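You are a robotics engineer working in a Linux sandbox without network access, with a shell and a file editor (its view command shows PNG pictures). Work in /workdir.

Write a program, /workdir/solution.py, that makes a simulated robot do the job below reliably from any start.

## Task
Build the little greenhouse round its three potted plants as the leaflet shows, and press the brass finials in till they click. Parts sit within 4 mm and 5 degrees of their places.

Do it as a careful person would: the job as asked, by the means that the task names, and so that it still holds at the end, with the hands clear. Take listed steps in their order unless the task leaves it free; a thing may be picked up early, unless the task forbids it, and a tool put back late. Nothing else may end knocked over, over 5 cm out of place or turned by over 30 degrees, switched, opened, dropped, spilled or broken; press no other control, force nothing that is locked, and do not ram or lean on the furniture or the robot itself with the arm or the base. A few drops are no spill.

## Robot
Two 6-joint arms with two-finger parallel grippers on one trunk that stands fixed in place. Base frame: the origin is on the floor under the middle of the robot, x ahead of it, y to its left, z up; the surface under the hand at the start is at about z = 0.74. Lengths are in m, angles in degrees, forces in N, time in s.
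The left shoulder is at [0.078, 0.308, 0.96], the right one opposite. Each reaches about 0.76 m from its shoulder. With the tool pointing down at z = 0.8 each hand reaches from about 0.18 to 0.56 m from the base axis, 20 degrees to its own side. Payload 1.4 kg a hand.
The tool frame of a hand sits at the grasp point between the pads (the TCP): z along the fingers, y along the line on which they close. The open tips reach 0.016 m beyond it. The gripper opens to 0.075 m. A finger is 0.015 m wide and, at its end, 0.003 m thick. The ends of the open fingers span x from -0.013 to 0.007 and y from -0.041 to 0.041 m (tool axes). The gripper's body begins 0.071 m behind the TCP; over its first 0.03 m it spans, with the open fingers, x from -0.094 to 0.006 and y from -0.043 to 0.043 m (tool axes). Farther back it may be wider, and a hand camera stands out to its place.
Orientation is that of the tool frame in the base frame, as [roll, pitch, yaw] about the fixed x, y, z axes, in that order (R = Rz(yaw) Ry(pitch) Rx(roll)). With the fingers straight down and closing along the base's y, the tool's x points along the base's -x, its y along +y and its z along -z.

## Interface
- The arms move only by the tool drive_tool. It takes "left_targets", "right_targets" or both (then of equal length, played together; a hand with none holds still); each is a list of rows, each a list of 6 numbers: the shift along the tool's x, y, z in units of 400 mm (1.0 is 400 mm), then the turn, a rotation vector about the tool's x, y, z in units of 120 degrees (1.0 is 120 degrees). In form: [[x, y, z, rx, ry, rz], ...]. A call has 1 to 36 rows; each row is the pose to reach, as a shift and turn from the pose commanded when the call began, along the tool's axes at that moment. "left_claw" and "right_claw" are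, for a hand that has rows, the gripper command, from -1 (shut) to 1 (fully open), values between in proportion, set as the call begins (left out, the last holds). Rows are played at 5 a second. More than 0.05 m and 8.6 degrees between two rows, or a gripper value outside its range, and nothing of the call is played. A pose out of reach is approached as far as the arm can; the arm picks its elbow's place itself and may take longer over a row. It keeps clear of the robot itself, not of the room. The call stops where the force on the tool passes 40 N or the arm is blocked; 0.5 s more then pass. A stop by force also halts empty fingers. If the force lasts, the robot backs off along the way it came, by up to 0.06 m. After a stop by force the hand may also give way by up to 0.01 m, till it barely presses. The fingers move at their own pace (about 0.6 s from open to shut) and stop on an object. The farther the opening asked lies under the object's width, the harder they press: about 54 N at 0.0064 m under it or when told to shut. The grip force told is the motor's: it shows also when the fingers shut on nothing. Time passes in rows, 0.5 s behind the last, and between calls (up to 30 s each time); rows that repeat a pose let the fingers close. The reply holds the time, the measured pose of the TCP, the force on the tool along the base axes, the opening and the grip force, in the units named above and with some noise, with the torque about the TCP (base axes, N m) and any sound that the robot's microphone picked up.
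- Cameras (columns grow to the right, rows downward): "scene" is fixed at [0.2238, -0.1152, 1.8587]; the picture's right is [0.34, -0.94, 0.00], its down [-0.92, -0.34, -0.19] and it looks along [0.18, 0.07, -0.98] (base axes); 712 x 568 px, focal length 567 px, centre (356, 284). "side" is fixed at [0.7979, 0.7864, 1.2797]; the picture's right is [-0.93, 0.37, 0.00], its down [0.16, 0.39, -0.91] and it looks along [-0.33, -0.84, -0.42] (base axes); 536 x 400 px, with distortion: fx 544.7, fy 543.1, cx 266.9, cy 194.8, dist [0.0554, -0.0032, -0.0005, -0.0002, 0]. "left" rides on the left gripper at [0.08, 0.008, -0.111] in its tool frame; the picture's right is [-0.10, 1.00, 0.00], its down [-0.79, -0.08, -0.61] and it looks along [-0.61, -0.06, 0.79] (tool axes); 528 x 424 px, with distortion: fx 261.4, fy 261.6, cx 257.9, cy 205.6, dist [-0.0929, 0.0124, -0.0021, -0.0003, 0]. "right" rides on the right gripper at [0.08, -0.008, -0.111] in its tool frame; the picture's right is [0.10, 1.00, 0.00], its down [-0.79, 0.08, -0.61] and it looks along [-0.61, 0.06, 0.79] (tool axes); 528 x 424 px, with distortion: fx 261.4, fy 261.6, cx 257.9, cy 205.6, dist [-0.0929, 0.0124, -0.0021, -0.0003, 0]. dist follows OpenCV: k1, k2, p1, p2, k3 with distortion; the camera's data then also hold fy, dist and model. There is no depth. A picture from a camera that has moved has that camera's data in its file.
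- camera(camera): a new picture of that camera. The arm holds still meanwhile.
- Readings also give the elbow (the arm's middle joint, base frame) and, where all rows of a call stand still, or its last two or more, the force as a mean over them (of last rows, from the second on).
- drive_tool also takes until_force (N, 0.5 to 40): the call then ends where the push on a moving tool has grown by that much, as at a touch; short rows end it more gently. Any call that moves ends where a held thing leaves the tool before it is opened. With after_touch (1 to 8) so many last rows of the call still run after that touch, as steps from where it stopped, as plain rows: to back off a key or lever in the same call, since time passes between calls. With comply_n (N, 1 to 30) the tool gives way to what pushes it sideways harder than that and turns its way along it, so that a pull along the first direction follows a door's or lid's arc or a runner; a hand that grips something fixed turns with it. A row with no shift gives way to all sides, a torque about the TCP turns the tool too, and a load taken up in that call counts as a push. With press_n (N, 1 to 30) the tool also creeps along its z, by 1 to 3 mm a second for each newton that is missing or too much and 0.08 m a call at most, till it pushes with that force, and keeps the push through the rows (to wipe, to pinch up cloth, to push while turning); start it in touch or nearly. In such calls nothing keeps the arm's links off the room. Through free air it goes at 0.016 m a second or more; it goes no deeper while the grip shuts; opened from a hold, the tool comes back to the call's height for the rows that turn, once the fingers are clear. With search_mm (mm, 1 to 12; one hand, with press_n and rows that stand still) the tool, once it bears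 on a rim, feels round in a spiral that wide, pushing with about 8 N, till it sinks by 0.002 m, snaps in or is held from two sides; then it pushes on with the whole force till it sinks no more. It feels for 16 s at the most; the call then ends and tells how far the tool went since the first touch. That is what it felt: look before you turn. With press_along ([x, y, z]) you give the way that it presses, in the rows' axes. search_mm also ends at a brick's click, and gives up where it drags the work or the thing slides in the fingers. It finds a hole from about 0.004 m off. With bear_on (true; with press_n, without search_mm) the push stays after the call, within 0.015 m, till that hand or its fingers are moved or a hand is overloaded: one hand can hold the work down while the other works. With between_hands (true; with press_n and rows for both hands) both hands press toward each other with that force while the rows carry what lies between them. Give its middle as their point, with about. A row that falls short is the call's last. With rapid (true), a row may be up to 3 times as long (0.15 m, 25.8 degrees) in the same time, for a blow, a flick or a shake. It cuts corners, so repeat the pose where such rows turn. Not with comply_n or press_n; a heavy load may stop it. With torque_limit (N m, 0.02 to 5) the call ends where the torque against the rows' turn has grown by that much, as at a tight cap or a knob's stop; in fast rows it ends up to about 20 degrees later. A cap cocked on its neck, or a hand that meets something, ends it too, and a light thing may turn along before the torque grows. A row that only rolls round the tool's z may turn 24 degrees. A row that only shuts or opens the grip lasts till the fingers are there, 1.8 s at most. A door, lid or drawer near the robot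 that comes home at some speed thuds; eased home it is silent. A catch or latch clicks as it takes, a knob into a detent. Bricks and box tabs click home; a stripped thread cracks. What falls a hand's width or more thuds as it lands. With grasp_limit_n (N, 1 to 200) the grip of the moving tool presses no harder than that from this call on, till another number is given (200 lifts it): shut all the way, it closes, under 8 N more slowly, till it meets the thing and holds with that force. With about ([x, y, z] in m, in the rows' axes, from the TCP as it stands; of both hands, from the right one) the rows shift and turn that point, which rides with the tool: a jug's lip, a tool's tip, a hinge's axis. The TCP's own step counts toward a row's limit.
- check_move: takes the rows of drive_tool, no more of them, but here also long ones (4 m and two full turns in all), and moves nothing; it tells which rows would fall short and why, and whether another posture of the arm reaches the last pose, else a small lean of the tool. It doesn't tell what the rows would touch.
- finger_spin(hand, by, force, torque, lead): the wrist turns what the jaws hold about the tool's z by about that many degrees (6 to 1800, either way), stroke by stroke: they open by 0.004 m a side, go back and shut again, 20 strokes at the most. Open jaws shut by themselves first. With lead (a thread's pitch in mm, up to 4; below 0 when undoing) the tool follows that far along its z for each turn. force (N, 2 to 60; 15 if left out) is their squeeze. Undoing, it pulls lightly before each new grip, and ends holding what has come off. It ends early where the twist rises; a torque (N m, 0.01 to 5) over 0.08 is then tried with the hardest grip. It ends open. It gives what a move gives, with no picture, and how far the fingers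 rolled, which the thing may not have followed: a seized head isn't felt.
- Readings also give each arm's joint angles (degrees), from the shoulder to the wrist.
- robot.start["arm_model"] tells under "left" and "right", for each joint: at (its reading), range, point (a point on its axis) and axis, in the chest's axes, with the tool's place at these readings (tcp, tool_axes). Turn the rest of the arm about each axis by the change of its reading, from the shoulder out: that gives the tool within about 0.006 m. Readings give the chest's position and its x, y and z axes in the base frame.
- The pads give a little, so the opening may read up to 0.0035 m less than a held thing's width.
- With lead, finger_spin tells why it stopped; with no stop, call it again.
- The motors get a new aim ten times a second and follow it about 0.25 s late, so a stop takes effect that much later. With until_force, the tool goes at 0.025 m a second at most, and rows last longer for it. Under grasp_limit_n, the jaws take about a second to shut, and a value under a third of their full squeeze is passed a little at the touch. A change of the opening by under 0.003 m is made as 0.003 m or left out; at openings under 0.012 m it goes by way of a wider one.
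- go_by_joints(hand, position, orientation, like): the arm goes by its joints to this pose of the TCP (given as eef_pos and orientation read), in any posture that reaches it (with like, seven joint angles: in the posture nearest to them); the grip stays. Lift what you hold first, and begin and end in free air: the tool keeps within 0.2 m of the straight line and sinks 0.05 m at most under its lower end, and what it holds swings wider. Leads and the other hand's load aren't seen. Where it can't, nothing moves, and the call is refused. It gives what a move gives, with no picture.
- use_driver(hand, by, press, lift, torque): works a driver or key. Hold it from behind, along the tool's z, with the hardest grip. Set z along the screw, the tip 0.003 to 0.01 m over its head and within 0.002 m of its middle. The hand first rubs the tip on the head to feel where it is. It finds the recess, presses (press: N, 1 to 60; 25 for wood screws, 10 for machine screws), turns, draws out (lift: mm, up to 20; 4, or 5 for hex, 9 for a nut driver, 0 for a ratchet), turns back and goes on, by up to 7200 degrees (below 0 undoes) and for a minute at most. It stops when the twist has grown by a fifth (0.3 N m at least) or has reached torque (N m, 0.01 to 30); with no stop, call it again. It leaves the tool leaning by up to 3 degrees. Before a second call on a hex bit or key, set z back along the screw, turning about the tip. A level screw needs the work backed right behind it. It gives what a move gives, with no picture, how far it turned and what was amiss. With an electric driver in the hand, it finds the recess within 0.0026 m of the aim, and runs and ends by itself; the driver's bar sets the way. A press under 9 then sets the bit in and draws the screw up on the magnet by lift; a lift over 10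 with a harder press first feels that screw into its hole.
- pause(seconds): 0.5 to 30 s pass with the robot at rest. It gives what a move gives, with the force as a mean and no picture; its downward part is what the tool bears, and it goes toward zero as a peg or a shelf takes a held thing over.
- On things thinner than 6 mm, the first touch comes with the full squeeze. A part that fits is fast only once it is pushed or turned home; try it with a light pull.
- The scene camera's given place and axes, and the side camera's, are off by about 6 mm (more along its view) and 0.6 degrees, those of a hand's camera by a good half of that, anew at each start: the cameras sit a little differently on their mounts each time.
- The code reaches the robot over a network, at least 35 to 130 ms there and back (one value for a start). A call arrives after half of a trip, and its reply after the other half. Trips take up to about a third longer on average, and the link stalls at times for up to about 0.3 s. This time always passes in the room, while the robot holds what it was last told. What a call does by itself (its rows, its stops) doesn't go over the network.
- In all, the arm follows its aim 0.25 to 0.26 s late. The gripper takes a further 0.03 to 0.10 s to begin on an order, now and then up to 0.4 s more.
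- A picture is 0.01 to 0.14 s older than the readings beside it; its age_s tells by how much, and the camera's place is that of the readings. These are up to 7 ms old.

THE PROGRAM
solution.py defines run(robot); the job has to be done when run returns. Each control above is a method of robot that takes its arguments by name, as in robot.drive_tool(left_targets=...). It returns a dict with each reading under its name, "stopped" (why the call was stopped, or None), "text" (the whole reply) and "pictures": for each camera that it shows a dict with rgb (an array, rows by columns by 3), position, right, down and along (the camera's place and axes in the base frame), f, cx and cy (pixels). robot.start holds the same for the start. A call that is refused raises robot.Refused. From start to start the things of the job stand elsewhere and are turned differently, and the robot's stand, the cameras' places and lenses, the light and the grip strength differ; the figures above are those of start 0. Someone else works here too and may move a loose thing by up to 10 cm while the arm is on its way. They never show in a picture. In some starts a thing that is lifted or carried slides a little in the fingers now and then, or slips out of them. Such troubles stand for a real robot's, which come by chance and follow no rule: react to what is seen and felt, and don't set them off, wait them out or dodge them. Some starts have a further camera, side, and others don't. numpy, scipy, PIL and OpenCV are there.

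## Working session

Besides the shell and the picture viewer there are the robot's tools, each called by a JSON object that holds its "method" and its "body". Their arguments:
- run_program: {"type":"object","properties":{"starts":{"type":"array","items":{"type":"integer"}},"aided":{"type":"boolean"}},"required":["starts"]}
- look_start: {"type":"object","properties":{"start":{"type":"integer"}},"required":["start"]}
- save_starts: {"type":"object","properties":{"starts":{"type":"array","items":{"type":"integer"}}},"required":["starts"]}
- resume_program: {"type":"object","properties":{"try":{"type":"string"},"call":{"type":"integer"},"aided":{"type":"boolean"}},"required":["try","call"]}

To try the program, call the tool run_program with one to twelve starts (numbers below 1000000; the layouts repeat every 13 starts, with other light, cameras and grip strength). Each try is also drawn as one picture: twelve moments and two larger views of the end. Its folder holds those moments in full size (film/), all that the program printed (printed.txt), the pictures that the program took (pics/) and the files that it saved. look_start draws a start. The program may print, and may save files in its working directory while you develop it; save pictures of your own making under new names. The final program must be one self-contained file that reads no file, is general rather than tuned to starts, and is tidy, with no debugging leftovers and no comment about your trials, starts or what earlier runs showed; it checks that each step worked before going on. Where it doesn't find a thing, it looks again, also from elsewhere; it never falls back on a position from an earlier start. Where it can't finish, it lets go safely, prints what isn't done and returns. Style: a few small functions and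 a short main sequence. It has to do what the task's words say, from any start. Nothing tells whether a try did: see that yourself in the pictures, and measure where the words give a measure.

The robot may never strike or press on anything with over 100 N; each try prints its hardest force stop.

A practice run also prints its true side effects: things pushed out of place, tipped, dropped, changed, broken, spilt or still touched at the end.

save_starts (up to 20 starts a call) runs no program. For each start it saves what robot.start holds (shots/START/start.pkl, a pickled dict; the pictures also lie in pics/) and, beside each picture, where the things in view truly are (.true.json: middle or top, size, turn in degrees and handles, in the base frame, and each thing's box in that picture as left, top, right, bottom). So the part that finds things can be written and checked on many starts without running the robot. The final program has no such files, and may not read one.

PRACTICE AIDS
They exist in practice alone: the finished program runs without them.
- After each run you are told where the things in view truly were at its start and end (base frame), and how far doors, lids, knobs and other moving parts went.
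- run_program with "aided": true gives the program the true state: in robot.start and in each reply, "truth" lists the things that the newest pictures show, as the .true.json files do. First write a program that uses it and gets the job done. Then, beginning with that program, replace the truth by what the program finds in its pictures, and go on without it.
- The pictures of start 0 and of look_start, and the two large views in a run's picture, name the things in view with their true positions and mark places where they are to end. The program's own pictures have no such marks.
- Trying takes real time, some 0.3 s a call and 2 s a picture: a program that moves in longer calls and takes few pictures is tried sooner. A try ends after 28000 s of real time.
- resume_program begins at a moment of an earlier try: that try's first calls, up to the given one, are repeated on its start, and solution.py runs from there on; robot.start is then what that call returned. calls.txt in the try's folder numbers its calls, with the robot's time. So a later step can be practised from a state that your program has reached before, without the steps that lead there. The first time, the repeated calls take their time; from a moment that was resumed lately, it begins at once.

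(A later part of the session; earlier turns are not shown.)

```bash
cd /workdir && cat src/c_shapes.py src/d_arm.py
```

```text
# ---------------------------------------------------------------- the kit: measures in mm, about the middle of the base on the mat

SQUARE, ROUND = rectangle(-1, 1, -1, 1), circle(0, 0, 1, 24)
BOTH = (-1, 1)
CORNERS = [(46 * a, 80 * b) for a in BOTH for b in BOTH]
MAT_TOP, TABLE_DEPTH, ROOF_PITCH = 0.749, 0.009, 31.8


def mat_shape():
    outline = rectangle(-215, 145, -400, 400)
    racks = [block(10, 365, 220, 34, 0, 17, "wood"), block(-162.5, 365, 81, 30, 0, 9, "wood")]
    racks += [block(x + 4.95 * s, 225, 6, 70, 0, 16, "wood") for x in (110, 58, 6, -46) for s in BOTH]
    racks += [block(x + 6.35 * s, 225, 6, 80, 0, 10, "wood") for x in (-105, -165) for s in BOTH]
    return Shape([slab(outline, -0.1, 0, "mat"), slab(outline, -9, -0.1, "wood")] + racks)


def base_shape():
    holes = [block(x, y, 9, 9, 21, 21.05, "hole") for x, y in CORNERS]
    rings = [slab(circle(0, y, radius, 24), low, high, material) for y in (-48, 0, 48)
             for radius, low, high, material in ((21.6, 21, 22.6, "grey"), (16.5, 22.6, 22.65, "wood"))]
    return Shape([block(0, 0, 132, 200, 0, 21, "wood")] + holes + rings)


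def pot_shape(colour, plant):
    return Shape(turned([(0, 15), (38, 21.2)], colour, ROUND) + [slab(ROUND * 18.7, 38, 38.05, "hole")]
                 + turned([(38, 15), (50, 18), (59, 9)], plant, circle(0, 0, 1, 8)))


def post_shape():
    quarters = [block(5.35 * a, 5.35 * b, 7.3, 7.3, 16, 115.7, "white") for a in BOTH for b in BOTH]
    tenons = [(0, 3.2), (2, 4.6), (16, 4.6)], [(115.7, 4.6), (130, 4.6), (132, 3.2)]
    return Shape(quarters + [block(0, 0, 9.2, 9.2, 16, 115.7, "hole")] + [s for t in tenons for s in turned(t, "white", SQUARE)])


def pane_shape(width, mullions):
    sides = [block(0, s * (width - 6.4) / 2, 2.6, 6.4, 0, 99, "frame") for s in BOTH]
    rails = [block(0, 0, 2.6, width - 12.8, z, z + 4, "frame") for z in (0, 95)]
    return Shape(sides + rails + [block(0, y, 2.6, 2, 4, 95, "frame") for y in mullions] + [block(0, 0, 2.4, width, 0, 99, "glass")])


def eaves_shape():
    bars = [block(46 * s, 0, 24, 184, 0, 12, "white") for s in BOTH] + [block(0, 73.5 * s, 68, 37, 0, 12, "white") for s in BOTH]
    holes = [block(x, y, 10, 10, -0.05, 12.05, "hole") for x, y in CORNERS]
    return Shape(bars + holes + [block(0, 66 * s, 51, 6.2, 12, 12.05, "hole") for s in BOTH])


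def gable_shape():
    solids = [block(0, 0, 6, 48, 0, 10, "white"), block(0, 0, 6, 13.6, 10, 44, "white"), slab(circle(0, 27, 7.5), -3.05, 3.05, "frame", 0)]
    for s in BOTH:
        solids += [slab([(6.8 * s, 10), (61.5 * s, 10), (61.5 * s, 19.7), (6.8 * s, 53.6)], -3, 3, "white", 0),
                   block(0, 64.75 * s, 6, 6.5, 10, 24.6, "white")]
    return Shape(solids)


def ridge_shape():
    ends = [block(0, 77.5 * s, 12, 15, 0, 4, "white") for s in BOTH] + [block(0, 76 * s, 4.6, 4.6, 18, 18.05, "hole") for s in BOTH]
    return Shape([block(0, 0, 12, 170, 4, 18, "white"), block(0, 0, 12, 124, 0, 4, "white")] + ends)


def finial_shape():
    return Shape(turned([(0, 1.5), (1, 1.9), (8, 1.9), (8, 5.4), (9.5, 5.4), (11, 3), (15, 6), (23, 6), (27, 1.9), (34, 0.6)], "brass"))


def roof_shape():
    frame = [block(0, 78 * s, 58, 4, 0, 2.8, "frame") for s in BOTH] + [block(27 * s, 0, 4, 152, 0, 2.8, "frame") for s in BOTH]
    frame += [block(0, 26 * s, 50, 2, 0, 2.8, "frame") for s in BOTH]
    return Shape(frame + turned([(2.8, 4), (9, 4), (9, 6.1), (18, 6.1)], "brass") + [block(0, 0, 58, 160, 0, 2.6, "glass")])


def surroundings():
    """The table, the leaning leaflet and the things beside the mat, as far as the arms have to keep off them."""
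    leaflet = slab([(155, -9), (450, -9), (450, 260), (330, 260)], -400, 340, "paper", 1)
    neighbours = [slab(rectangle(-20, 500, 425, 900), -9, 45, "glass"), slab(rectangle(-20, 500, 530, 900), -9, 215, "glass")]
    return Shape([slab(rectangle(-260, 500, -408, 1200), -45, -9, "table"), leaflet] + neighbours)


TRUNK = Shape([slab(rectangle(-120, 158, -435, 435), 770, 868, "clutter"), block(0, 0, 150, 150, 0, 1700, "clutter")]
              + [slab(circle(60, 300 * s, 55, 8), 860, 1000, "clutter") for s in BOTH])


class Kind:
    """A sort of part: its shape, how many turns about its z leave it as it is, the points by which it meets its place,
    and its pinches: point, closing axis, width, how far the tips go past the point, and cost."""

    def __init__(self, shape, turns, feet, pinches, spacing=9, skews=(0,), drops=(0,), rests=(np.eye(3),), leeway=0.7, slots=None):
        self.rests, self.leeway, self.slots = rests, leeway / 1000, slots
        self.shape, self.turns = shape, pose(R=turn(Z, np.arange(turns) * 360 / turns))
        self.feet, self.pinches, self.skews, self.drops = mm(*feet), pinches, np.array(skews), mm(*drops)
        steps = [np.linspace(a, b, int((b - a) * 1000 / spacing) + 2) for a, b in zip(shape.low, shape.high)]
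        grid = np.array(list(itertools.product(*steps)))
        points = np.vstack([grid[shape.distance(grid) < 0.0005], shape.corners[::max(1, len(shape.corners) // 40)]])
        self.balls = np.c_[points, np.full(len(points), 0.002)]


def pane_kind(width, mullions, skews):
    top = [((0, y, z), X, 3, 8, y / 60 + (z - 88) / 12) for y in np.arange(0, width / 2 - 10, 12) for z in (88, 95)]
    side = [((0, width / 2 - 9, z), X, 3, 8, 1) for z in (30, 55, 80)]
    return Kind(pane_shape(width, mullions), 2, [(0, s * width / 2, 0) for s in BOTH], top + side, 14, skews, (0, 9, 18), slots=0.1)


POTS = {"blue": "aloe", "red": "moss", "yellow": "houseleek"}
KINDS = {colour: Kind(pot_shape(colour, plant), 24, [(0, 0, 0)], [((0, 0, 33), Y, 41, 9, 0)], leeway=1.2) for colour, plant in POTS.items()}
KINDS.update(
    post=Kind(post_shape(), 4, [(0, 0, 0)], [((0, 0, z), Y, 18, 13, abs(z - 80) / 70) for z in (35, 55, 75, 92, 106)]),
    wide=pane_kind(150, (-25, 25), range(-20, 21, 4)),
    narrow=pane_kind(82, (0,), (0,)),
    eaves=Kind(eaves_shape(), 2, [(x, y, 0) for x, y in CORNERS],
               [((46, y, 7), X, 24, 5, abs(y) / 50) for y in (-36, -18, 0, 18, 36)]
               + [((x, 73.5, 7), Y, 37, 5, 0.4 + abs(x) / 50) for x in (-15, 0, 15)], 12),
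    gable=Kind(gable_shape(), 2, [(0, 24 * s, 0) for s in BOTH],
               [((0, y, z), X, 6, 9, y / 30) for y, z in ((0, 32), (12, 38), (26, 31), (45, 21))], leeway=0.4),
    ridge=Kind(ridge_shape(), 2, [(0, 66 * s, 0) for s in BOTH], [((0, y, 11), X, 12, 7, y / 45) for y in (0, 20, 45, 72)], leeway=0.5),
    finial=Kind(finial_shape(), 24, [(0, 0, 0)], [((0, 0, 19), Y, 12, 4, 0)], rests=[turn(Y, 90)], leeway=0.4),
    roof=Kind(roof_shape(), 2, [(29 * a, 66 * b, 0) for a in BOTH for b in BOTH],
              [((0, 0, 14), turn(Z, a) @ X, 12, 6, 0) for a in range(0, 180, 15)]
              + [((x, 71, 1.4), Z, 3, 8, 1.5) for x in (-12, 12)] + [((20, y, 1.4), Z, 3, 8, 1) for y in (-50, 50)], 14))


def roof_place(side):
    slope = turn(Y, side * ROOF_PITCH)
    return pose(mm(61.2 * side, 0, 143) - slope @ mm(29 * side, 0, 0), slope)


# The leaflet's steps in order: what goes where, and how far above its place a part comes free.
STEPS = [("red", pose(mm(0, 0, 21)), 4), ("blue", pose(mm(0, 48, 21)), 4), ("yellow", pose(mm(0, -48, 21)), 4)]
STEPS += [("post", pose(mm(x, y, 5)), 16) for x, y in ((46, -80), (-46, -80), (46, 80), (-46, 80))]
STEPS += [("wide", pose(mm(46 * s, 0, 21)), 116) for s in (1, -1)]
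STEPS += [("narrow", pose(mm(0, 80 * s, 21), turn(Z, 90)), 116) for s in BOTH]
STEPS += [("eaves", pose(mm(0, 0, 121)), 16)]
STEPS += [("gable", pose(mm(0, 66 * s, 123), turn(Z, 90)), 10) for s in BOTH]
STEPS += [("ridge", pose(mm(0, 0, 163)), 14)]
STEPS += [("finial", pose(mm(0, 76 * s, 173)), 8) for s in BOTH]
STEPS += [("roof", roof_place(s), 8) for s in (1, -1)]

RACKED = [("post", mm(x, 365, 1)) for x in (-80, -20, 40, 100)]
RACKED += [(kind, mm(x, 225, 0)) for kind, xs in (("wide", (110, 58)), ("narrow", (6, -46)), ("gable", (-105, -165))) for x in xs]
LOOSE = ["eaves", "ridge", "roof", "roof", "red", "blue", "yellow", "finial", "finial"]

# ---------------------------------------------------------------- the hand and arm: what they hide and what they may touch

# Sections of a finger along the tool's z: its extent in x, and its inner and outer face beyond half the opening.
FINGER = np.array([[16, -5.3, 5.2, 0, 2.7], [6, -14.5, 5.2, -0.1, 4.2], [-6, -25.8, 5.2, 0.5, 6.5], [-18, -36.5, 5.2, 1.2, 9.8],
                   [-30, -48.5, 5.2, 2, 15.3], [-42, -67, 5.2, 2.7, 20.4], [-52, -86, 5.2, 3.3, 24.1], [-62, -90, 5.2, 3.5, 27]])
OPEN = 0.075


def finger_balls():
    rows = []
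    for z, count in ((14.6, 3), (8, 4), (0, 4), (-8, 5), (-18, 5), (-29, 5), (-41, 5), (-53, 6)):
        low, high, inner, outer = (np.interp(-z, -FINGER[:, 0], column) for column in FINGER.T[1:])
        radius = (outer - inner) / 2
        rows += [(x, inner + radius, z, radius) for x in np.linspace(low + radius, high - radius, count)]
    return np.array(rows) / 1000


FINGER_BALLS = finger_balls()
PALM_BALLS = np.array([(x, y, -76, 14) for x in (-81, -56, -32, -7) for y in (-34, -11, 11, 34)]
                      + [(-44, 0, z, 34) for z in (-110, -140)] + [(x, 0, -121, 10) for x in (5, 25, 45, 65)] + [(86, 0, -119, 21)]) / 1000
LINK_BALLS = {1: mm((0, 0, 130, 50), (0, 0, 200, 50), (0, 0, 264, 55)),
              2: mm((60, 0, 60, 48), (120, 0, 60, 42), (180, 0, 60, 42), (245, 0, 60, 45)),
              3: mm((40, 0, 45, 38), (74, 0, 50, 38), (74, 0, 0, 38))}


def finger_shape(side):
    sections = [np.insert(rectangle(low, high, side * inner, side * outer), 2, z, 1) for z, low, high, inner, outer in FINGER]
    return Shape([(a, b, "finger") for a, b in zip(sections, sections[1:])])


FINGERS = [finger_shape(s) for s in BOTH]
PALM = Shape([block(-44, 0, 102, 96, -92, -60, "clutter"), slab(circle(-44, 0, 34, 8), -170, -92, "clutter"),
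              block(30, 0, 90, 16, -129, -115, "clutter"), block(87, 0, 30, 40, -137, -116, "clutter")])
LINKS = {1: Shape([block(0, 0, 80, 90, 0, 300, "clutter")]), 2: Shape([block(125, 0, 320, 76, 20, 100, "clutter")]),
         3: Shape([block(55, 0, 110, 72, -36, 86, "clutter")])}
MOUNTS = {"left": pose(mm(80, 8, -111), rot(np.radians([-28.4, -31.35, 91.8]))),
          "right": pose(mm(80, -8, -111), rot(np.radians([-30.5, -27.7, 81.15])))}


def carried(T, balls):
    centres = apply(T, balls[..., :3])
    return np.concatenate([centres, np.broadcast_to(balls[..., 3:], centres.shape[:-1] + (1,))], -1)


def hand_balls(T, opening):
    """Balls (x, y, z, radius) that fill the hand at each of the tool poses."""
    finger = FINGER_BALLS + np.asarray(opening)[..., None, None] * (0, 0.5, 0, 0)
    return np.concatenate([carried(T, finger), carried(T, finger * (1, -1, 1, 1)), carried(T, PALM_BALLS)], -2)


def hand_bodies(opening=OPEN):
    palm = Body("hand", PALM)
    return [palm] + [Body("finger", shape, palm, pose(s * opening / 2 * Y)) for s, shape in zip(BOTH, FINGERS)]


def clearance(balls, bodies, enough=0.03):
    """For each set of balls (sets x balls x 4), the least distance to the bodies, up to what is enough."""
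    flat = balls.reshape(-1, 4)
    gaps = np.full(len(flat), enough)
    reach = flat[:, 3] + enough
    for body in bodies:
        T, shape = body.pose, body.shape
        middle, half = apply(T, shape.middle)[0], np.abs(T[:3, :3]) @ (shape.high - shape.middle)
        near = np.flatnonzero(np.abs(flat[:, 2] - middle[2]) < half[2] + reach)
        for axis in (1, 0):
            near = near[np.abs(flat[near, axis] - middle[axis]) < half[axis] + reach[near]]
        for some in np.array_split(near, len(near) // 20000 + 1) if len(near) else ():
            gaps[some] = np.minimum(gaps[some], shape.distance(apply(inv(T), flat[some, :3])) - flat[some, 3])
    return gaps.reshape(balls.shape[:-1]).min(-1)


# ---------------------------------------------------------------- an arm: where it truly is, and moving it against its friction

class Errors:
    """A Kalman filter for how an arm differs from its readings: where it stands, and several terms for each joint."""

    # Degrees for: offset, play, a remainder that holds only nearby, sag, and waves along the joint's range.
    SPREAD = np.radians([2.0, 0.07, 0.25, 0.5, 0.4, 0.4, 0.15, 0.15])
    PLAY, NEARBY = 1, 2

    def __init__(self, hand):
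        self.hand = hand
        self.mean = np.zeros(6 + 6 * len(self.SPREAD))
        self.joints = self.mean[6:].reshape(6, -1)
        self.joints[:, self.PLAY] = np.radians(-0.14)
        self.cov = np.diag(np.r_[mm(8, 8, 3), np.radians([0.1, 0.1, 0.6]), np.tile(self.SPREAD, 6)] ** 2)

    @property
    def stand(self):
        return nudge(self.mean[:6])

    def terms(self, q, strain=0.0):
        one = np.ones_like(q)
        lever = jacobian(self.hand, q)[..., 2, :] / 0.5
        return np.stack([one, one * strain, one, lever, np.sin(q), np.cos(q), np.sin(3 * q), np.cos(3 * q)], -1)

    def offset(self, q, strain=0.0):
        return (self.terms(q, strain) * self.joints).sum(-1)

    def travel(self, change):
        """The nearby remainder fades as the joints move on."""
        keep = np.exp(-norm(change) / np.radians(40)) * 0.99
        nearby = np.arange(6 + self.NEARBY, len(self.mean), len(self.SPREAD))
        self.mean[nearby] *= keep
        self.cov[nearby] *= keep
        self.cov[:, nearby] *= keep
        self.cov[nearby, nearby] += (1 - keep ** 2) * self.SPREAD[self.NEARBY] ** 2

    def slopes(self, q, strain):
        """The tool's shift and turn, in its own axes, for each unknown."""
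        T = fk(self.hand, q)
        stand = np.block([[np.eye(3), np.cross(np.eye(3), T[:3, 3]).T], [np.zeros((3, 3)), np.eye(3)]])
        joints = (jacobian(self.hand, q)[..., None] * self.terms(q, strain)).reshape(6, -1)
        return np.kron(np.eye(2), T[:3, :3].T) @ np.c_[stand, joints]

    def learn(self, slopes, before, after, twist):
        gain = self.cov @ slopes.T @ np.linalg.inv(before)
        self.mean += gain @ twist
        self.cov -= gain @ (before - after) @ gain.T


def worst(miss):
    """The largest of the misses sideways, in height and in turn."""
    return max(norm(miss[:-1, :2].ravel()), norm(miss[:-1, 2]), norm(miss[-1]))


class Arm:
    """Joint angles here are those of the links, as well as they are known; aims are what the motors are told."""

    STIFFNESS = np.array([80, 80, 80, 10, 10, 10.0])

    def __init__(self, shop, hand):
        self.shop, self.hand, self.errors = shop, hand, Errors(hand)
        self.body, *self.fingers = hand_bodies()
        self.links = {k: Body("link", shape) for k, shape in LINKS.items()}
        self.bodies = [self.body] + self.fingers + list(self.links.values())
        self.eye = Body("eye", None, self.body, MOUNTS[hand])
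        self.lag = np.radians([[0.5, 1.4, 1.1, 1.0, 0.75, 0.7]] * 2)
        self.strain = np.zeros(6)
        self.held = self.reading = self.aim = None

    def read(self, reply):
        q = np.radians(np.delete(reply[self.hand + "_joint angles"], 2) - JOINT_ZERO) * JOINT_SIGNS[self.hand]
        J = jacobian(self.hand, q)[:3]
        q = q + J.T @ np.linalg.solve(J @ J.T + 0.012 * np.eye(3), reply[self.hand + "_eef_pos"] - fk(self.hand, q)[:3, 3])
        if self.reading is None:
            self.reading = self.aim = q
        self.errors.travel(q - self.reading)
        self.strain = np.clip(self.strain + (q - self.reading) / np.radians(0.13), -1, 1)
        self.reading, self.opening = q, reply[self.hand + "_opening"]
        self.force = np.array(reply[self.hand + "_force"])
        self.update()

    def update(self):
        self.q = self.reading + self.errors.offset(self.reading, self.strain)
        self.show(self.q)

    def show(self, q):
        """Put the arm's bodies at these joint angles."""
        frames = self.frames(q)
        self.body.put(None, frames[-1])
        for k, link in self.links.items():
            link.put(None, frames[k])
        for s, finger in zip(BOTH, self.fingers):
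            finger.put(self.body, pose(s * self.opening / 2 * Y))

    def frames(self, q):
        stand = self.errors.stand
        return [stand @ T for T in chain(self.hand, q)]

    def ik(self, T):
        return ik(self.hand, inv(self.errors.stand) @ T)

    def room(self, q):
        return np.minimum(room(q - self.errors.joints[:, 0]), np.degrees(q[..., 2] - LOW[2]) + 2)

    def balls(self, q, opening):
        """Balls that fill the hand and the links, and how far the camera keeps from its own arm."""
        frames = self.frames(q)
        hand = hand_balls(frames[-1], opening)
        links = np.concatenate([carried(frames[k], balls) for k, balls in LINK_BALLS.items()], -2)
        own = norm(links[..., :3] - hand[..., -1:, :3]) - links[..., 3] - hand[..., -1:, 3]
        return np.concatenate([hand, links[..., 1:, :]], -2), own.min(-1)

    def sync(self):
        """Make the aim known by sending the arm to where it is."""
        T = fk(self.hand, self.reading)
        angles = Rotation.from_matrix(T[:3, :3]).as_euler("xyz", degrees=True)
        self.aim = self.reading
        self.shop.call("go_by_joints", hand=self.hand, position=T[:3, 3].tolist(), orientation=angles.tolist())

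    def play(self, aims, opening=None, **options):
        """Send the motors through these aims, a row each. False if the robot stopped on the way."""
        rows, last = [], self.aim
        for aim in np.clip(aims, LOW - np.radians(4) * np.eye(6)[2], HIGH):
            step = twist_of(inv(fk(self.hand, last)) @ fk(self.hand, aim))
            count = int(max(norm(step[:3]) / 0.045, norm(step[3:]) / np.radians(7.8))) + 1
            rows += list(np.linspace(last, aim, count + 1)[1:])
            last = aim
        if opening is not None:
            options[self.hand + "_claw"] = float(np.clip(2 * opening / OPEN - 1, -1, 1))
        for some in np.array_split(np.array(rows), (len(rows) + 35) // 36):
            twists = twist_of(inv(fk(self.hand, self.aim)) @ fk(self.hand, some)) / np.repeat([0.4, np.radians(120)], 3)
            self.aim = some[-1]
            if self.shop.call("drive_tool", **{self.hand + "_targets": twists.tolist()}, **options)["stopped"]:
                self.sync()
                return False
        return True

    def motors(self, q):
        return q - self.errors.offset(q - self.errors.joints[:, 0])

    def slack(self):
        return self.aim - self.motors(self.q)

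    def lead(self, lean):
        """How far the aims must be ahead for the joints to move up (lean 1), move down (-1), or rest with the least strain (0)."""
        return (self.lag[0] * (lean + 1) + self.lag[1] * (lean - 1)) / 2

    def aims_for(self, path):
        """Aims that lead each joint by its lag in the way it is going."""
        lean, leans = np.zeros(6), []
        for step in np.diff(np.vstack([self.q, path]), axis=0):
            lean = np.clip(lean + step / np.radians(0.03), -1, 1)
            leans.append(lean)
        return self.motors(path) + self.lead(np.array(leans)), lean

    def follow(self, path, opening=None, free=True):
        """Go along joint angles. In free air, learn from the end of the move how far each joint lags."""
        aims, lean = self.aims_for(np.vstack([path, path[-1]]))
        done = self.play(aims, opening)
        if done and free:
            for lag, s in zip(self.lag, (1, -1)):
                lag += 0.6 * (lean == s) * np.clip(s * self.slack() - lag, -0.01, 0.01)
            self.lag = np.clip(self.lag, np.radians(0.1), np.radians(3.5))
        return done

    def paced(self, corners, pace=0.04):
        """Rows along straight joint moves through the corners, slower at each of them."""
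        rows = []
        for start, end in zip(corners, corners[1:]):
            T = fk(self.hand, np.linspace(start, end, 12))
            steps = twist_of(inv(T[:-1]) @ T[1:])
            way = max(norm(steps[:, :3]).sum(), 0.32 * norm(steps[:, 3:]).sum(), 0.25 * np.abs(end - start).max(), 1e-6)
            done = 0.0
            while done < way:
                done += min(pace, 0.012 + 0.8 * done, 0.008 + 0.5 * (way - done))
                rows.append(start + min(done / way, 1) * (end - start))
        return np.array(rows)

    def straight(self, T, pace):
        """Joint angles along a straight move of the tool."""
        start = self.body.pose
        twist = twist_of(inv(start) @ T)
        count = int(max(norm(twist[:3]), 0.3 * norm(twist[3:])) / pace) + 1
        return self.ik(start @ nudge(np.linspace(0, 1, count + 1)[1:, None] * twist))

    def line(self, T, pace=0.01, opening=None, free=True):
        return self.follow(self.straight(T, pace), opening, free)

    def grip(self, opening, force=200):
        return self.play([self.aim] * (2 if force > 60 else 6), opening, grasp_limit_n=force)

    def relax(self):
        """Take the strain out of the joints, so that nothing springs when the fingers let go."""
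        return self.follow(self.q[None])

    def ghost(self, T):
        """Bodies that stand for the arm with its tool at another pose."""
        self.show(self.ik(T))
        bodies = [Body(b.name, b.shape, None, b.pose) for b in self.bodies]
        self.show(self.q)
        return bodies

    def misses(self, T, points):
        """How far points of the tool frame have to go yet for the tool to be at a pose."""
        return apply(T, points) - apply(self.body.pose, points)

    def over(self, T, height):
        """The tool pose from which the shoulder alone lowers the tool to a pose."""
        q = self.ik(T)
        return self.frames(q + height / jacobian(self.hand, q)[2, 1] * np.eye(6)[1])[-1]

    def dip(self, depth):
        """Lower the tool by the shoulder alone: the other joints stay stuck, so the tool keeps its line."""
        steps = np.linspace(0, depth, int(abs(depth) / 0.003) + 2)[1:, None]
        return self.follow(self.q - steps / jacobian(self.hand, self.q)[2, 1] * np.eye(6)[1], free=False)

    def amiss(self, T, points, within):
        """How far the tool is off a pose, and how each joint changes that, in units of what is allowed sideways, in height
        and in turn. Sideways counts what a dip would leave."""
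        here, J = self.body.pose, jacobian(self.hand, self.q)
        moves = J[:3].T + np.cross(J[3:].T, (apply(here, points) - here[:3, 3])[:, None])
        down = moves[:, 1].mean(0)
        W = (np.eye(3) - np.outer(Z, down * (1, 1, 0) / down[2])) / np.array([within[0], within[0], within[1]]) / np.sqrt(len(points))
        return (np.vstack([self.misses(T, points) @ W, rotvec(T @ inv(here)) / within[2]]),
                np.concatenate([(moves @ W).transpose(0, 2, 1), J[None, 3:] / within[2]]))

    def settle(self, T, points, within, tries=14):
        """Bring the tool to a pose. Every joint that is moved sticks and slips a little, so each try moves only those
        that are needed."""
        for _ in range(tries):
            miss, A = self.amiss(T, points, within)
            if worst(miss) < 1:
                return True
            scatter = np.radians([0.06, 0.15, 0.1, 0.12, 0.16, 0.22] + np.array([0, 0.12, 0.3, 0.12, 0, 0]) / np.cos(min(self.q[2] - 0.24, 0)))
            options = []
            for used in itertools.product((0, 1), repeat=6):
                B = (A * used).reshape(-1, 6)
                step = np.linalg.solve(B.T @ B + 100 * np.eye(6), B.T @ miss.ravel())
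                left = miss - A @ step
                options.append((np.sum(left ** 2) + np.sum((B * scatter) ** 2) + 1e3 * max(worst(left) - 0.8, 0), list(step)))
            if not self.follow(self.q + np.array(min(options)[1])[None]):
                break
        return False

    def push(self, force, rows=4):
        """Bear on something with a force (base axes), by the give of the joints."""
        torques = jacobian(self.hand, self.q)[:3].T @ force
        friction = self.lead(np.clip(torques / 0.15, -1, 1))
        return self.play(np.linspace(self.aim, self.motors(self.q) + torques / self.STIFFNESS + friction, rows + 1)[[*range(1, rows + 1), rows]])
```

```bash
cd /workdir && cat src/e_shop.py src/f_plan.py
```

```text
# ---------------------------------------------------------------- the workplace: what is where, looking at it, and getting about in it

class Trouble(Exception):
    """A step did not work as planned; the caller looks again and tries anew."""


def sliding(millimetres):
    """The doubt about the base when it may have slid so far on the mat."""
    return doubt((millimetres, millimetres, 0.02), (0.01, 0.01, 0.5 * millimetres))


class Part(Body):
    def __init__(self, name, parent, local, unsure):
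        super().__init__(name, KINDS[name].shape)
        self.kind, self.home, self.shown, self.width = KINDS[name], None, 0.0, 0.0
        self.put(parent, local, unsure)

    def middle(self):
        return apply(self.pose, self.shape.middle)[0]

    def feet(self):
        return apply(self.local, self.kind.feet)

    def slip(self, millimetres, degrees):
        """The doubt that comes of sliding between the pads, or about on what the part stands on."""
        square, pivot = (Y, 0 * Z) if self.parent.name == "hand" else (Z, apply(self.local, self.shape.middle)[0])
        carry = adjoint(inv(self.local) @ pose(pivot))
        return carry @ doubt(millimetres * (1 - square), degrees * square) @ carry.T

    def unsettle(self, millimetres, degrees):
        self.doubt = self.doubt + self.slip(millimetres, degrees) + doubt(millimetres / 4, degrees / 4)


class Shop:
    def __init__(self, robot):
        self.robot, self.random = robot, np.random.default_rng(0)
        self.arms = [Arm(self, hand) for hand in HANDS]
        for arm in self.arms:
            arm.read(robot.start)
        self.mat, self.trunk = Body("mat", mat_shape()), Body("trunk", TRUNK)
        self.base, self.room = Body("base", base_shape(), self.mat), Body("room", surroundings(), self.mat)
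        self.base.doubt = sliding(0.5)
        self.parts, self.mirages, self.heard, self.overhead = [], [], [], None

    def call(self, control, **arguments):
        reply = getattr(self.robot, control)(**arguments)
        for arm in self.arms:
            arm.read(reply)
        self.heard += [line for line in reply["text"].splitlines() if "click" in line]
        return reply

    def jolt(self, millimetres):
        """Allow for the base having slid on the mat."""
        self.base.doubt = self.base.doubt + sliding(millimetres)

    def other(self, arm):
        return self.arms[arm is self.arms[0]]

    def standing(self, but=None):
        """All that is not carried."""
        return [self.mat, self.base, self.room, self.trunk] + [p for p in self.parts if p.hangs_on(self.mat) and p is not but]

    def obstacles(self, arm):
        other = self.other(arm)
        return self.standing() + other.bodies + [other.held] * bool(other.held)

    def everything(self):
        return [self.mat, self.base, self.room, self.trunk] + self.parts + self.arms[0].bodies + self.arms[1].bodies

    def view(self, arm):
        return View(self.robot.camera(camera=arm.hand)["pictures"][arm.hand], arm.eye)

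    def look(self, arms, wanted=None):
        """Take pictures from these hands, and fit the hands and the parts in sight to them. True if the wanted part shows."""
        views, scene = [self.view(arm) for arm in arms], self.everything()
        movers = [arm for arm in self.arms if arm in arms or (wanted and arm.held is wanted)]
        slopes = [arm.errors.slopes(arm.q, arm.strain) for arm in movers]
        for arm, H in zip(movers, slopes):
            arm.body.doubt = H @ arm.errors.cov @ H.T + doubt(0.1, 0.02)
        loose, built = ([root] + [p for p in self.parts if p.parent is root and p is not wanted] for root in (self.mat, self.base))
        shaken = self.base.doubt[0, 0] > 0.001 ** 2
        for arm, view in zip(arms, views):
            rough_fit(arm.body, outlines([view], loose + built * (not shaken), scene, 8))
        if shaken:
            rough_fit(self.base, outlines(views, built, scene, 6))
        for arm, view in zip(arms, views):
            lines = outlines([view], loose + built, scene, 8)
            fine_fit([arm.body] + [self.base] * bool(shaken), lines, (5.0, 3.0))
            if support(lines) < 0.25:
                arm.body.local, view.lost = arm.body.expected, True
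        if wanted:
            self.make_out(wanted, views, scene)
        for reaches, spacing in (((3.0,), 6), ((2.0, 1.5), 4)):
            lines = outlines([v for v in views if not v.lost], loose + built, scene, 1.5 * spacing)
            lines += outlines(views, [wanted] * bool(wanted), scene, 0.6 * spacing)
            parts = [p for p in self.parts if any(o.body is p for o in lines)]
            left = fine_fit([arm.body for arm in movers] + parts + [self.base], lines, reaches)
        self.base.put(self.mat, self.base.local, left[-6:, -6:] + sliding(0.1))
        blocks = [left[i:i + 6, i:i + 6] for i in range(0, len(left), 6)]
        for part in self.parts:
            part.shown = support([o for o in lines if o.body is part])
        for part, rest in zip(parts, blocks[len(movers):]):
            part.put(part.parent, *((part.local, rest + doubt(0.2, 0.2)) if part.shown > 0.35 else (part.expected, part.doubt)))
        for arm, H, rest in zip(movers, slopes, blocks):
            arm.errors.learn(H, arm.body.doubt, rest, twist_of(inv(arm.body.expected) @ arm.body.local))
            arm.update()
        return bool(wanted) and wanted.shown > 0.4

    def make_out(self, part, views, scene):
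        """Get a part near its pose in the pictures. It may have slid, and one that lies may be the other way round."""
        middle, unsure, tries = apply(part.local, part.shape.middle)[0], part.doubt, []
        reversible = part.parent is self.mat and part.name == "finial" and abs(part.local[2, 2]) < 0.5
        starts = [part.local] + [pose(middle, turn(Z, 180)) @ pose(-middle) @ part.local] * int(reversible)
        for wide, start in itertools.product((0, 1), starts):
            if wide and max(t[0] for t in tries) > 0.72:
                break
            part.put(part.parent, start)
            part.doubt = unsure + wide * part.slip(6, 7)
            for unknown in [part.slip(6, 7) + doubt(0.1, 0.1)] * wide + [unsure + doubt(1.0, 0.7)]:
                rough_fit(part, outlines(views, [part], scene, 3), unknown)
            for reach in (4.0, 2.5):
                lines = outlines(views, [part], scene, 3)
                fine_fit([part], lines, (reach,))
            tries.append((support(lines) - 0.06 * wide, start, part.local, part.doubt))
        _, part.expected, part.local, part.doubt = max(tries, key=lambda t: t[0])

    def gaps(self, arm, q, opening, bodies):
        """How far the arm and its load keep from the bodies, at each set of joint angles."""
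        balls, own = arm.balls(q, opening)
        if arm.held:
            T = arm.frames(q)[-1] @ arm.held.local
            balls = np.concatenate([balls, carried(T, arm.held.kind.balls)], -2)
            if arm.held.name in POTS:
                own = np.where(T[..., 2, 2] > np.cos(np.radians(18)), own, -1)
        return np.minimum(clearance(balls, bodies), own + 0.02)

    def route(self, arm, goal, opening):
        """Corners of a clear way to the goal: straight if possible, else the shortest among some random raised ones."""
        bodies, start = self.obstacles(arm), arm.q
        ends = self.gaps(arm, np.array([start, goal]), opening, bodies)
        lift = np.array([0, -1, 0.1, 0.9, 0, 0])
        for spread in (0, 0.05, 0.12, 0.2, 0.3, 0.45):
            count = 80 if spread else 1
            shares = self.random.uniform((0, 0.7), (0.3, 1), (count, 2))[..., None]
            vias = start + shares * (goal - start) + spread * self.random.normal(size=(count, 2, 6))
            vias += (0.35 + spread) * bool(spread) * self.random.uniform(size=(count, 2, 1)) * lift
            vias = np.clip(vias, np.minimum(LOW + 0.12, np.minimum(start, goal)), np.maximum(HIGH - 0.12, np.maximum(start, goal)))
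            ways = np.concatenate([np.broadcast_to(start, (count, 1, 6)), vias, np.broadcast_to(goal, (count, 1, 6))], 1)
            ways = ways[np.argsort(norm(np.diff(ways, axis=1) * (1, 1, 1, 0.6, 0.5, 0.3)).sum(1))]
            for some in np.array_split(ways, (count + 7) // 8):
                q = np.concatenate([np.linspace(some[:, k], some[:, k + 1], n, axis=1) for k, n in enumerate((14, 26, 14))], 1)
                tips = fk(arm.hand, q)[..., :3, 3]
                needed = np.minimum(ends[0] + 0.2 * norm(tips - tips[:, :1]), ends[1] + 0.2 * norm(tips - tips[:, -1:])) - 0.003
                clear = np.all(self.gaps(arm, q, opening, bodies) >= np.minimum(needed, 0.022), 1)
                if clear.any():
                    return some[clear.argmax()]
        return None

    def go(self, arm, goal, opening=None):
        """Bring an arm to these joint angles, with the other one out of the way if need be."""
        other, width = self.other(arm), max(arm.opening, opening or 0)
        if self.gaps(arm, goal[None], width, other.bodies)[0] < 0.025 and not other.held:
            self.park(other)
        corners = self.route(arm, goal, width)
        if corners is None and norm(other.q - self.resting(other)) > 0.2 and not other.held:
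            self.park(other)
            corners = self.route(arm, goal, width)
        if corners is None or not arm.follow(arm.paced(corners), opening):
            raise Trouble(f"no clear way for the {arm.hand} arm")

    def resting(self, arm):
        return np.radians([55 * SIDE[arm.hand], 0, -5, 75, 0, 0])

    def park(self, arm):
        corners = self.route(arm, self.resting(arm), arm.opening)
        if corners is None or not arm.follow(arm.paced(corners)):
            raise Trouble(f"the {arm.hand} arm cannot get clear")

    def watch(self, arm, points, keep_off=(), near=0.2, steep=0.6, along=0 * Z):
        """Bring an arm's camera to where it sees the points best, clear of the given bodies, looking along a line if it can."""
        count, middle = 1500, points.mean(0)
        back = turn(Z, self.random.uniform(0, 360, count)) @ turn(Y, self.random.uniform(5, 80, count)) @ Z
        side = unit(np.cross(Z, back))
        aimed = np.stack([side, np.cross(-back, side), -back], -1) @ turn(Z, self.random.uniform(-180, 180, count)) @ turn(X, -19)
        q = np.vstack([arm.q, arm.ik(pose(middle + back * self.random.uniform(near, near + 0.14, (count, 1)), aimed) @ inv(arm.eye.local))])
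        q = q[(arm.room(q) > 6) | (np.arange(len(q)) == 0)]
        balls, own = arm.balls(q, 0.0)
        clear = (own > 0.01) & (clearance(balls, self.standing() + list(keep_off), 0.04) > 0.03)
        if not clear.any():
            return False
        q, eyes = q[clear], arm.frames(q[clear])[-1] @ arm.eye.local
        seen = apply(inv(eyes), points)
        framed = (np.abs(seen[..., 0]) < 0.75 * seen[..., 2]) & (np.abs(seen[..., 1] + 0.38 * seen[..., 2]) < 0.32 * seen[..., 2])
        costs = 6 * norm(seen).mean(1) + 4 * (1 - framed.mean(1)) + 0.25 * norm(q - arm.q) + 0.4 * (norm(q - arm.q) > 0)
        costs += 1.5 * (unit(eyes[:, :3, 3] - middle)[:, 2] - steep) ** 2 + 3 * np.maximum(0.65 * norm(along) - np.abs(unit(eyes[:, :3, 3] - middle) @ along), 0)
        best = np.argsort(costs)[:60]
        for i in best:
            rays = points - eyes[i, :3, 3]
            costs[i] += 4 * np.mean(cast(self.standing() + list(keep_off), eyes[i, :3, 3], unit(rays))[0] < norm(rays) - 0.02)
        goal = q[best[costs[best].argmin()]]
        if norm(goal - arm.q) > 0:
            self.go(arm, goal, 0.0)
        return True


# ---------------------------------------------------------------- choosing grips

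STANDOFF, PASSING, PARKING = 0.035, 4.0, 3.0


class Grips:
    """Tool poses in a part's frame, each with the width between the pads, a cost, and the skew at which it is taken."""

    def __init__(self, poses, widths, costs, skews=None):
        self.poses, self.widths, self.costs = poses, widths, costs
        self.skews = np.zeros(len(poses)) if skews is None else skews

    def __getitem__(self, which):
        which = np.atleast_1d(which)
        return Grips(self.poses[which], self.widths[which], self.costs[which], self.skews[which])

    def __len__(self):
        return len(self.poses)

    def times(self, count):
        return self[np.tile(np.arange(len(self)), count)]

    def turned(self, turns):
        more = self.times(len(turns))
        more.poses = (turns[:, None] @ self.poses).reshape(-1, 4, 4)
        return more

    def skewed(self, skews):
        more = self.times(len(skews))
        more.skews = np.repeat(skews, len(self))
        return more

    def taken(self):
        return self.poses @ pose(R=turn(X, self.skews))

    def opening(self):
        return np.minimum(self.widths + 0.018 + 0.0007 * np.abs(self.skews), OPEN)


def grips_of(kind):
    """Every pinch of a kind from all round its closing axis, where the fingers keep off the part."""
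    poses, widths, costs = [], [], []
    for (point, axis, width, bite, cost), s in itertools.product(kind.pinches, BOTH):
        ahead = -X if axis[2] else -Z
        R = np.c_[np.cross(s * axis, ahead), s * axis, ahead] @ turn(Y, np.arange(-180, 180, 7.5))
        poses += list(pose(mm(*point), R) @ pose(mm(0, 0, bite - 16)))
        widths, costs = widths + [width / 1000] * len(R), costs + [cost] * len(R)
    grips = Grips(np.array(poses), np.array(widths), np.array(costs))
    balls = hand_balls(grips.poses, grips.widths + 0.008)
    deep = (np.arange(balls.shape[1]) >= 2 * len(FINGER_BALLS))
    part = [Body("part", kind.shape)]
    return grips[(clearance(balls[:, ~deep], part) > 0.002) & (clearance(balls[:, deep], part) > 0.008)]


def best_few(costs, count):
    order = np.argsort(costs)[:count]
    return order[np.isfinite(costs[order])]


def ease(arm, T, opening, bodies):
    """A cost for each tool pose that grows near the ends of the joints' ranges and near the bodies; infinite beyond."""
    q, costs = arm.ik(T), np.full(len(T), np.inf)
    left = arm.room(q)
    ok = np.flatnonzero(left > 3)
    if len(ok):
        balls, own = arm.balls(q[ok], np.broadcast_to(opening, len(T))[ok])
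        gap = 1000 * np.minimum(clearance(balls, bodies, 0.01), own)
        costs[ok] = np.where(gap > -2, (np.maximum(10 - left[ok], 0) / 5) ** 2 + (np.maximum(8 - gap, 0) / 4) ** 2 + 1.5 * np.maximum(2 - gap, 0), np.inf)
    return costs


def ease_along(arm, T, shifts, opening, bodies, costs):
    """The worst ease on a passage, for the poses whose cost so far is finite."""
    costs, opening = costs.copy(), np.broadcast_to(opening, len(T))
    for shift in shifts:
        ok = np.isfinite(costs)
        costs[ok] = np.maximum(costs[ok], ease(arm, pose(np.broadcast_to(shift, (len(T), 3))[ok]) @ T[ok], opening[ok], bodies))
    return costs


def ease_to_leave(arm, T, opening, bodies, costs, up=Z):
    """The best way for open fingers to come and go: backward, upward or between. Gives costs and ways."""
    ways = [unit(k * up - (1 - k) * T[:, :3, 2] + 1e-6) for k in (0.5, 1, 0)]
    tries = np.array([ease_along(arm, T, [way * STANDOFF * k for k in (1, 0.3, 0.65)], opening, bodies, costs) + 0.05 * i
                      for i, way in enumerate(ways)])
    return tries.min(0), np.array(ways)[tries.argmin(0), np.arange(len(T))]


class Plan:
    """How a part gets to its place: straight from a grip, by way of the other hand, or by way of a new spot on the mat."""

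    def __init__(self, shop, part, place, depth):
        self.shop, self.part, self.kind, self.place, self.depth = shop, part, part.kind, place, depth
        self.goals = place @ self.kind.turns
        self.bodies, self.grips, self.memo = shop.standing(but=part), grips_of(part.kind), {}

    def remembered(self, key, work):
        if key not in self.memo:
            self.memo[key] = work()
        return self.memo[key]

    def placing(self, arm, grips):
        """Cost of setting the part from each grip, with the best (turn of the goal, height of release) for it."""
        choices = list(itertools.product(self.goals, self.kind.drops))
        T = np.concatenate([pose(drop * Z) @ self.shop.base.pose @ goal @ grips.poses for goal, drop in choices])
        drops, opening = np.repeat([drop for _, drop in choices], len(grips)), np.tile(grips.widths, len(choices))
        rises = [(share * (self.depth + 0.015 - drops))[:, None] * Z for share in (1, 0.5, 0.15)]
        costs = ease(arm, T, opening + 0.011, self.bodies)
        costs = ease_along(arm, T, rises, opening, self.bodies, costs)
        costs = ease_to_leave(arm, T, opening + 0.011, self.bodies + [Body("goal", self.kind.shape, self.shop.base, self.place)], costs)[0]
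        ok = np.isfinite(costs)
        q = arm.ik(pose((self.depth - drops[ok])[:, None] * Z) @ T[ok])
        stretch = np.maximum(-36 - np.degrees(q[:, 2]), 0) / 14
        costs[ok] += 4 * np.abs(jacobian(arm.hand, q)[:, 2, 3:]).sum(1) + stretch ** 2 + 80 * drops[ok] + (1 + T[ok, 2, 2]) / 2
        costs = costs.reshape(len(choices), -1)
        return costs.min(0) + grips.costs, [choices[i] for i in costs.argmin(0)]

    def picking(self, arm, grips, where):
        """Cost of taking each grip on the part where it lies, and the way to come in."""
        T = pose(0.003 * Z) @ where @ grips.taken()
        bodies = self.bodies + [Body("part", self.kind.shape, None, where)] * (where.ndim == 2)
        costs = np.where(np.abs(T[:, 2, 1]) < 0.1 + 0.016 * np.abs(grips.skews), 0, np.inf)
        costs = ease_along(arm, T, [0 * Z, 0.03 * Z], grips.opening(), bodies, costs)
        costs, ways = ease_to_leave(arm, T, grips.opening(), bodies, costs)
        return costs + (grips.skews / 9) ** 2 + 0.5 * (grips.skews != 0), ways

    def worth(self, arm, passes):
        """The grips from which an arm does best, with that many passes allowed, and their costs."""
        def work():
            if passes:
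                grips = self.grips[self.shop.random.permutation(len(self.grips))[:90]]
                costs = self.passing(arm, grips, passes)[0] + grips.costs
            else:
                grips, costs = self.grips, self.placing(arm, self.grips)[0]
            best = best_few(costs + self.shop.random.uniform(0, 1.5, len(costs)) * (costs > costs.min()), 36)
            return grips[best], costs[best]
        return self.remembered((arm.hand, passes), work)

    def meetings(self, arm, count):
        """Random poses of a hand in the room in front of the robot, with its joints far from their ends."""
        random = self.shop.random
        R = rot(unit(random.normal(size=(6 * count, 3))) * random.uniform(0, np.pi, (6 * count, 1))) @ turn(Y, 130)
        T = pose(random.uniform((0.25, -0.15, 0.93), (0.5, 0.2, 1.12), (6 * count, 3)), R)
        return T[arm.room(arm.ik(T)) > 15]

    def passing(self, arm, grips, passes):
        """Cost of going on from each grip by passing the part to the other hand, and that hand's grip."""
        other = self.shop.other(arm)
        takes, values = self.worth(other, passes - 1)
        takes, values = takes.turned(self.kind.turns), np.tile(values, len(self.kind.turns))
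        meetings = self.remembered(arm.hand, lambda: self.meetings(arm, 200))
        costs, chosen = np.full(len(grips), np.inf), [None] * len(grips)
        for i in range(len(grips) if len(takes) else 0):
            relative = inv(grips.poses[i]) @ takes.poses
            gaps = clearance(hand_balls(relative, takes.opening()), hand_bodies(grips.widths[i] + 0.014), 0.035)
            totals = np.where(gaps > 0.016, values + PASSING + 100 * (0.035 - gaps), np.inf)
            for k in best_few(totals, 6):
                if np.sum(other.room(other.ik(meetings @ relative[k])) > 10) > 2:
                    costs[i], chosen[i] = totals[k], takes[k]
                    break
        return costs, chosen

    def spots(self):
        """Free spots on the mat from which the part can go straight to its place, and their costs."""
        random, count = self.shop.random, 400
        lying = turn(Y, 90) if self.name == "finial" else np.eye(3)
        middle = np.c_[random.uniform((-0.19, -0.33), (0.06, 0.33), (count, 2)), np.full(count, np.abs(lying[2]) @ (self.kind.shape.high - self.kind.shape.middle))]
        spots = pose(middle, turn(Z, random.uniform(0, 360, count)) @ lying) @ pose(-self.kind.shape.middle)
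        on_mat = np.all(np.abs(apply(spots, self.kind.balls[:, :3])[..., :2] - mm(-35, 0)) < mm(172, 392), (1, 2))
        spots = self.shop.mat.pose @ spots[on_mat]
        spots = spots[clearance(carried(pose(0.02 * Z) @ spots, self.kind.balls * (1, 1, 1, 0) + (0, 0, 0, 0.018)), self.bodies) > 0][:60]
        costs = np.full(len(spots), np.inf)
        for arm in self.shop.arms:
            grips, values = self.worth(arm, 0)
            grips, values = grips.turned(self.kind.turns), np.tile(values, len(self.kind.turns))
            if len(grips) and len(spots):
                picks = self.picking(arm, grips.times(len(spots)), np.repeat(spots, len(grips), 0))[0]
                costs = np.minimum(costs, (picks.reshape(len(spots), -1) + values).min(1))
        best = best_few(costs, 16)
        return spots[best], costs[best]

    def parking(self, arm, grips):
        """Cost of going on from each grip by setting the part down elsewhere, and where."""
        spots, values = self.remembered("spots", self.spots) if self.name in LOOSE else ([], [])
        if not len(spots):
            return np.full(len(grips), np.inf), [None] * len(grips)
        spots, values = (spots[:, None] @ self.kind.turns).reshape(-1, 4, 4), np.repeat(values, len(self.kind.turns))
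        tries = grips.times(len(spots))
        tries.skews[:] = 0
        costs = self.picking(arm, tries, np.repeat(spots, len(grips), 0))[0].reshape(len(spots), -1) + values[:, None]
        return costs.min(0) + PARKING, spots[costs.argmin(0)]

    @property
    def name(self):
        return self.part.name

    def least(self):
        return min(self.worth(arm, 0)[1].min(initial=np.inf) for arm in self.shop.arms)

    def onward(self, arm, grips):
        """For each grip the cheapest way on, as (cost, what to do, how). Dearer ways are worked out only if needed."""
        ways = (("place", 0, lambda: self.placing(arm, grips)), ("park", PARKING, lambda: self.parking(arm, grips)),
                ("pass", PASSING, lambda: self.passing(arm, grips, 1)), ("pass", 2 * PASSING, lambda: self.passing(arm, grips, 2)))
        best = [(np.inf, None, None)] * len(grips)
        for what, least, work in ways:
            if min(b[0] for b in best) > least + self.least() + 1 or not least:
                costs, hows = work()
                best = [(c, what, how) if c < b[0] else b for c, how, b in zip(costs + (what != "place") * grips.costs / 2, hows, best)]
        return best

    def first_grip(self):
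        """The cost of this plan, the plan, and the arm, the grip and the way in with which to take the part up."""
        count = len(self.kind.turns) * len(self.kind.skews)
        grips, found = self.grips.turned(self.kind.turns).skewed(self.kind.skews), []
        options = [(arm, *self.picking(arm, grips, self.part.pose)) for arm in self.shop.arms]
        for arm, costs, ways in options:
            totals = costs + np.tile(self.placing(arm, self.grips)[0], count)
            found += [(totals[i], arm, grips[i], ways[i]) for i in best_few(totals, 1)]
        for arm, costs, ways in options:
            some = best_few(costs + grips.costs + self.shop.random.uniform(0, 1.5, len(costs)), 40)
            if len(some) and min([f[0] for f in found], default=np.inf) > self.least() + PARKING + costs.min():
                found += [(costs[i] + on[0], arm, grips[i], ways[i]) for i, on in zip(some, self.onward(arm, grips[some]))]
        cost, *first = min(found, key=lambda f: f[0], default=(np.inf,))
        return cost, self, *first
```

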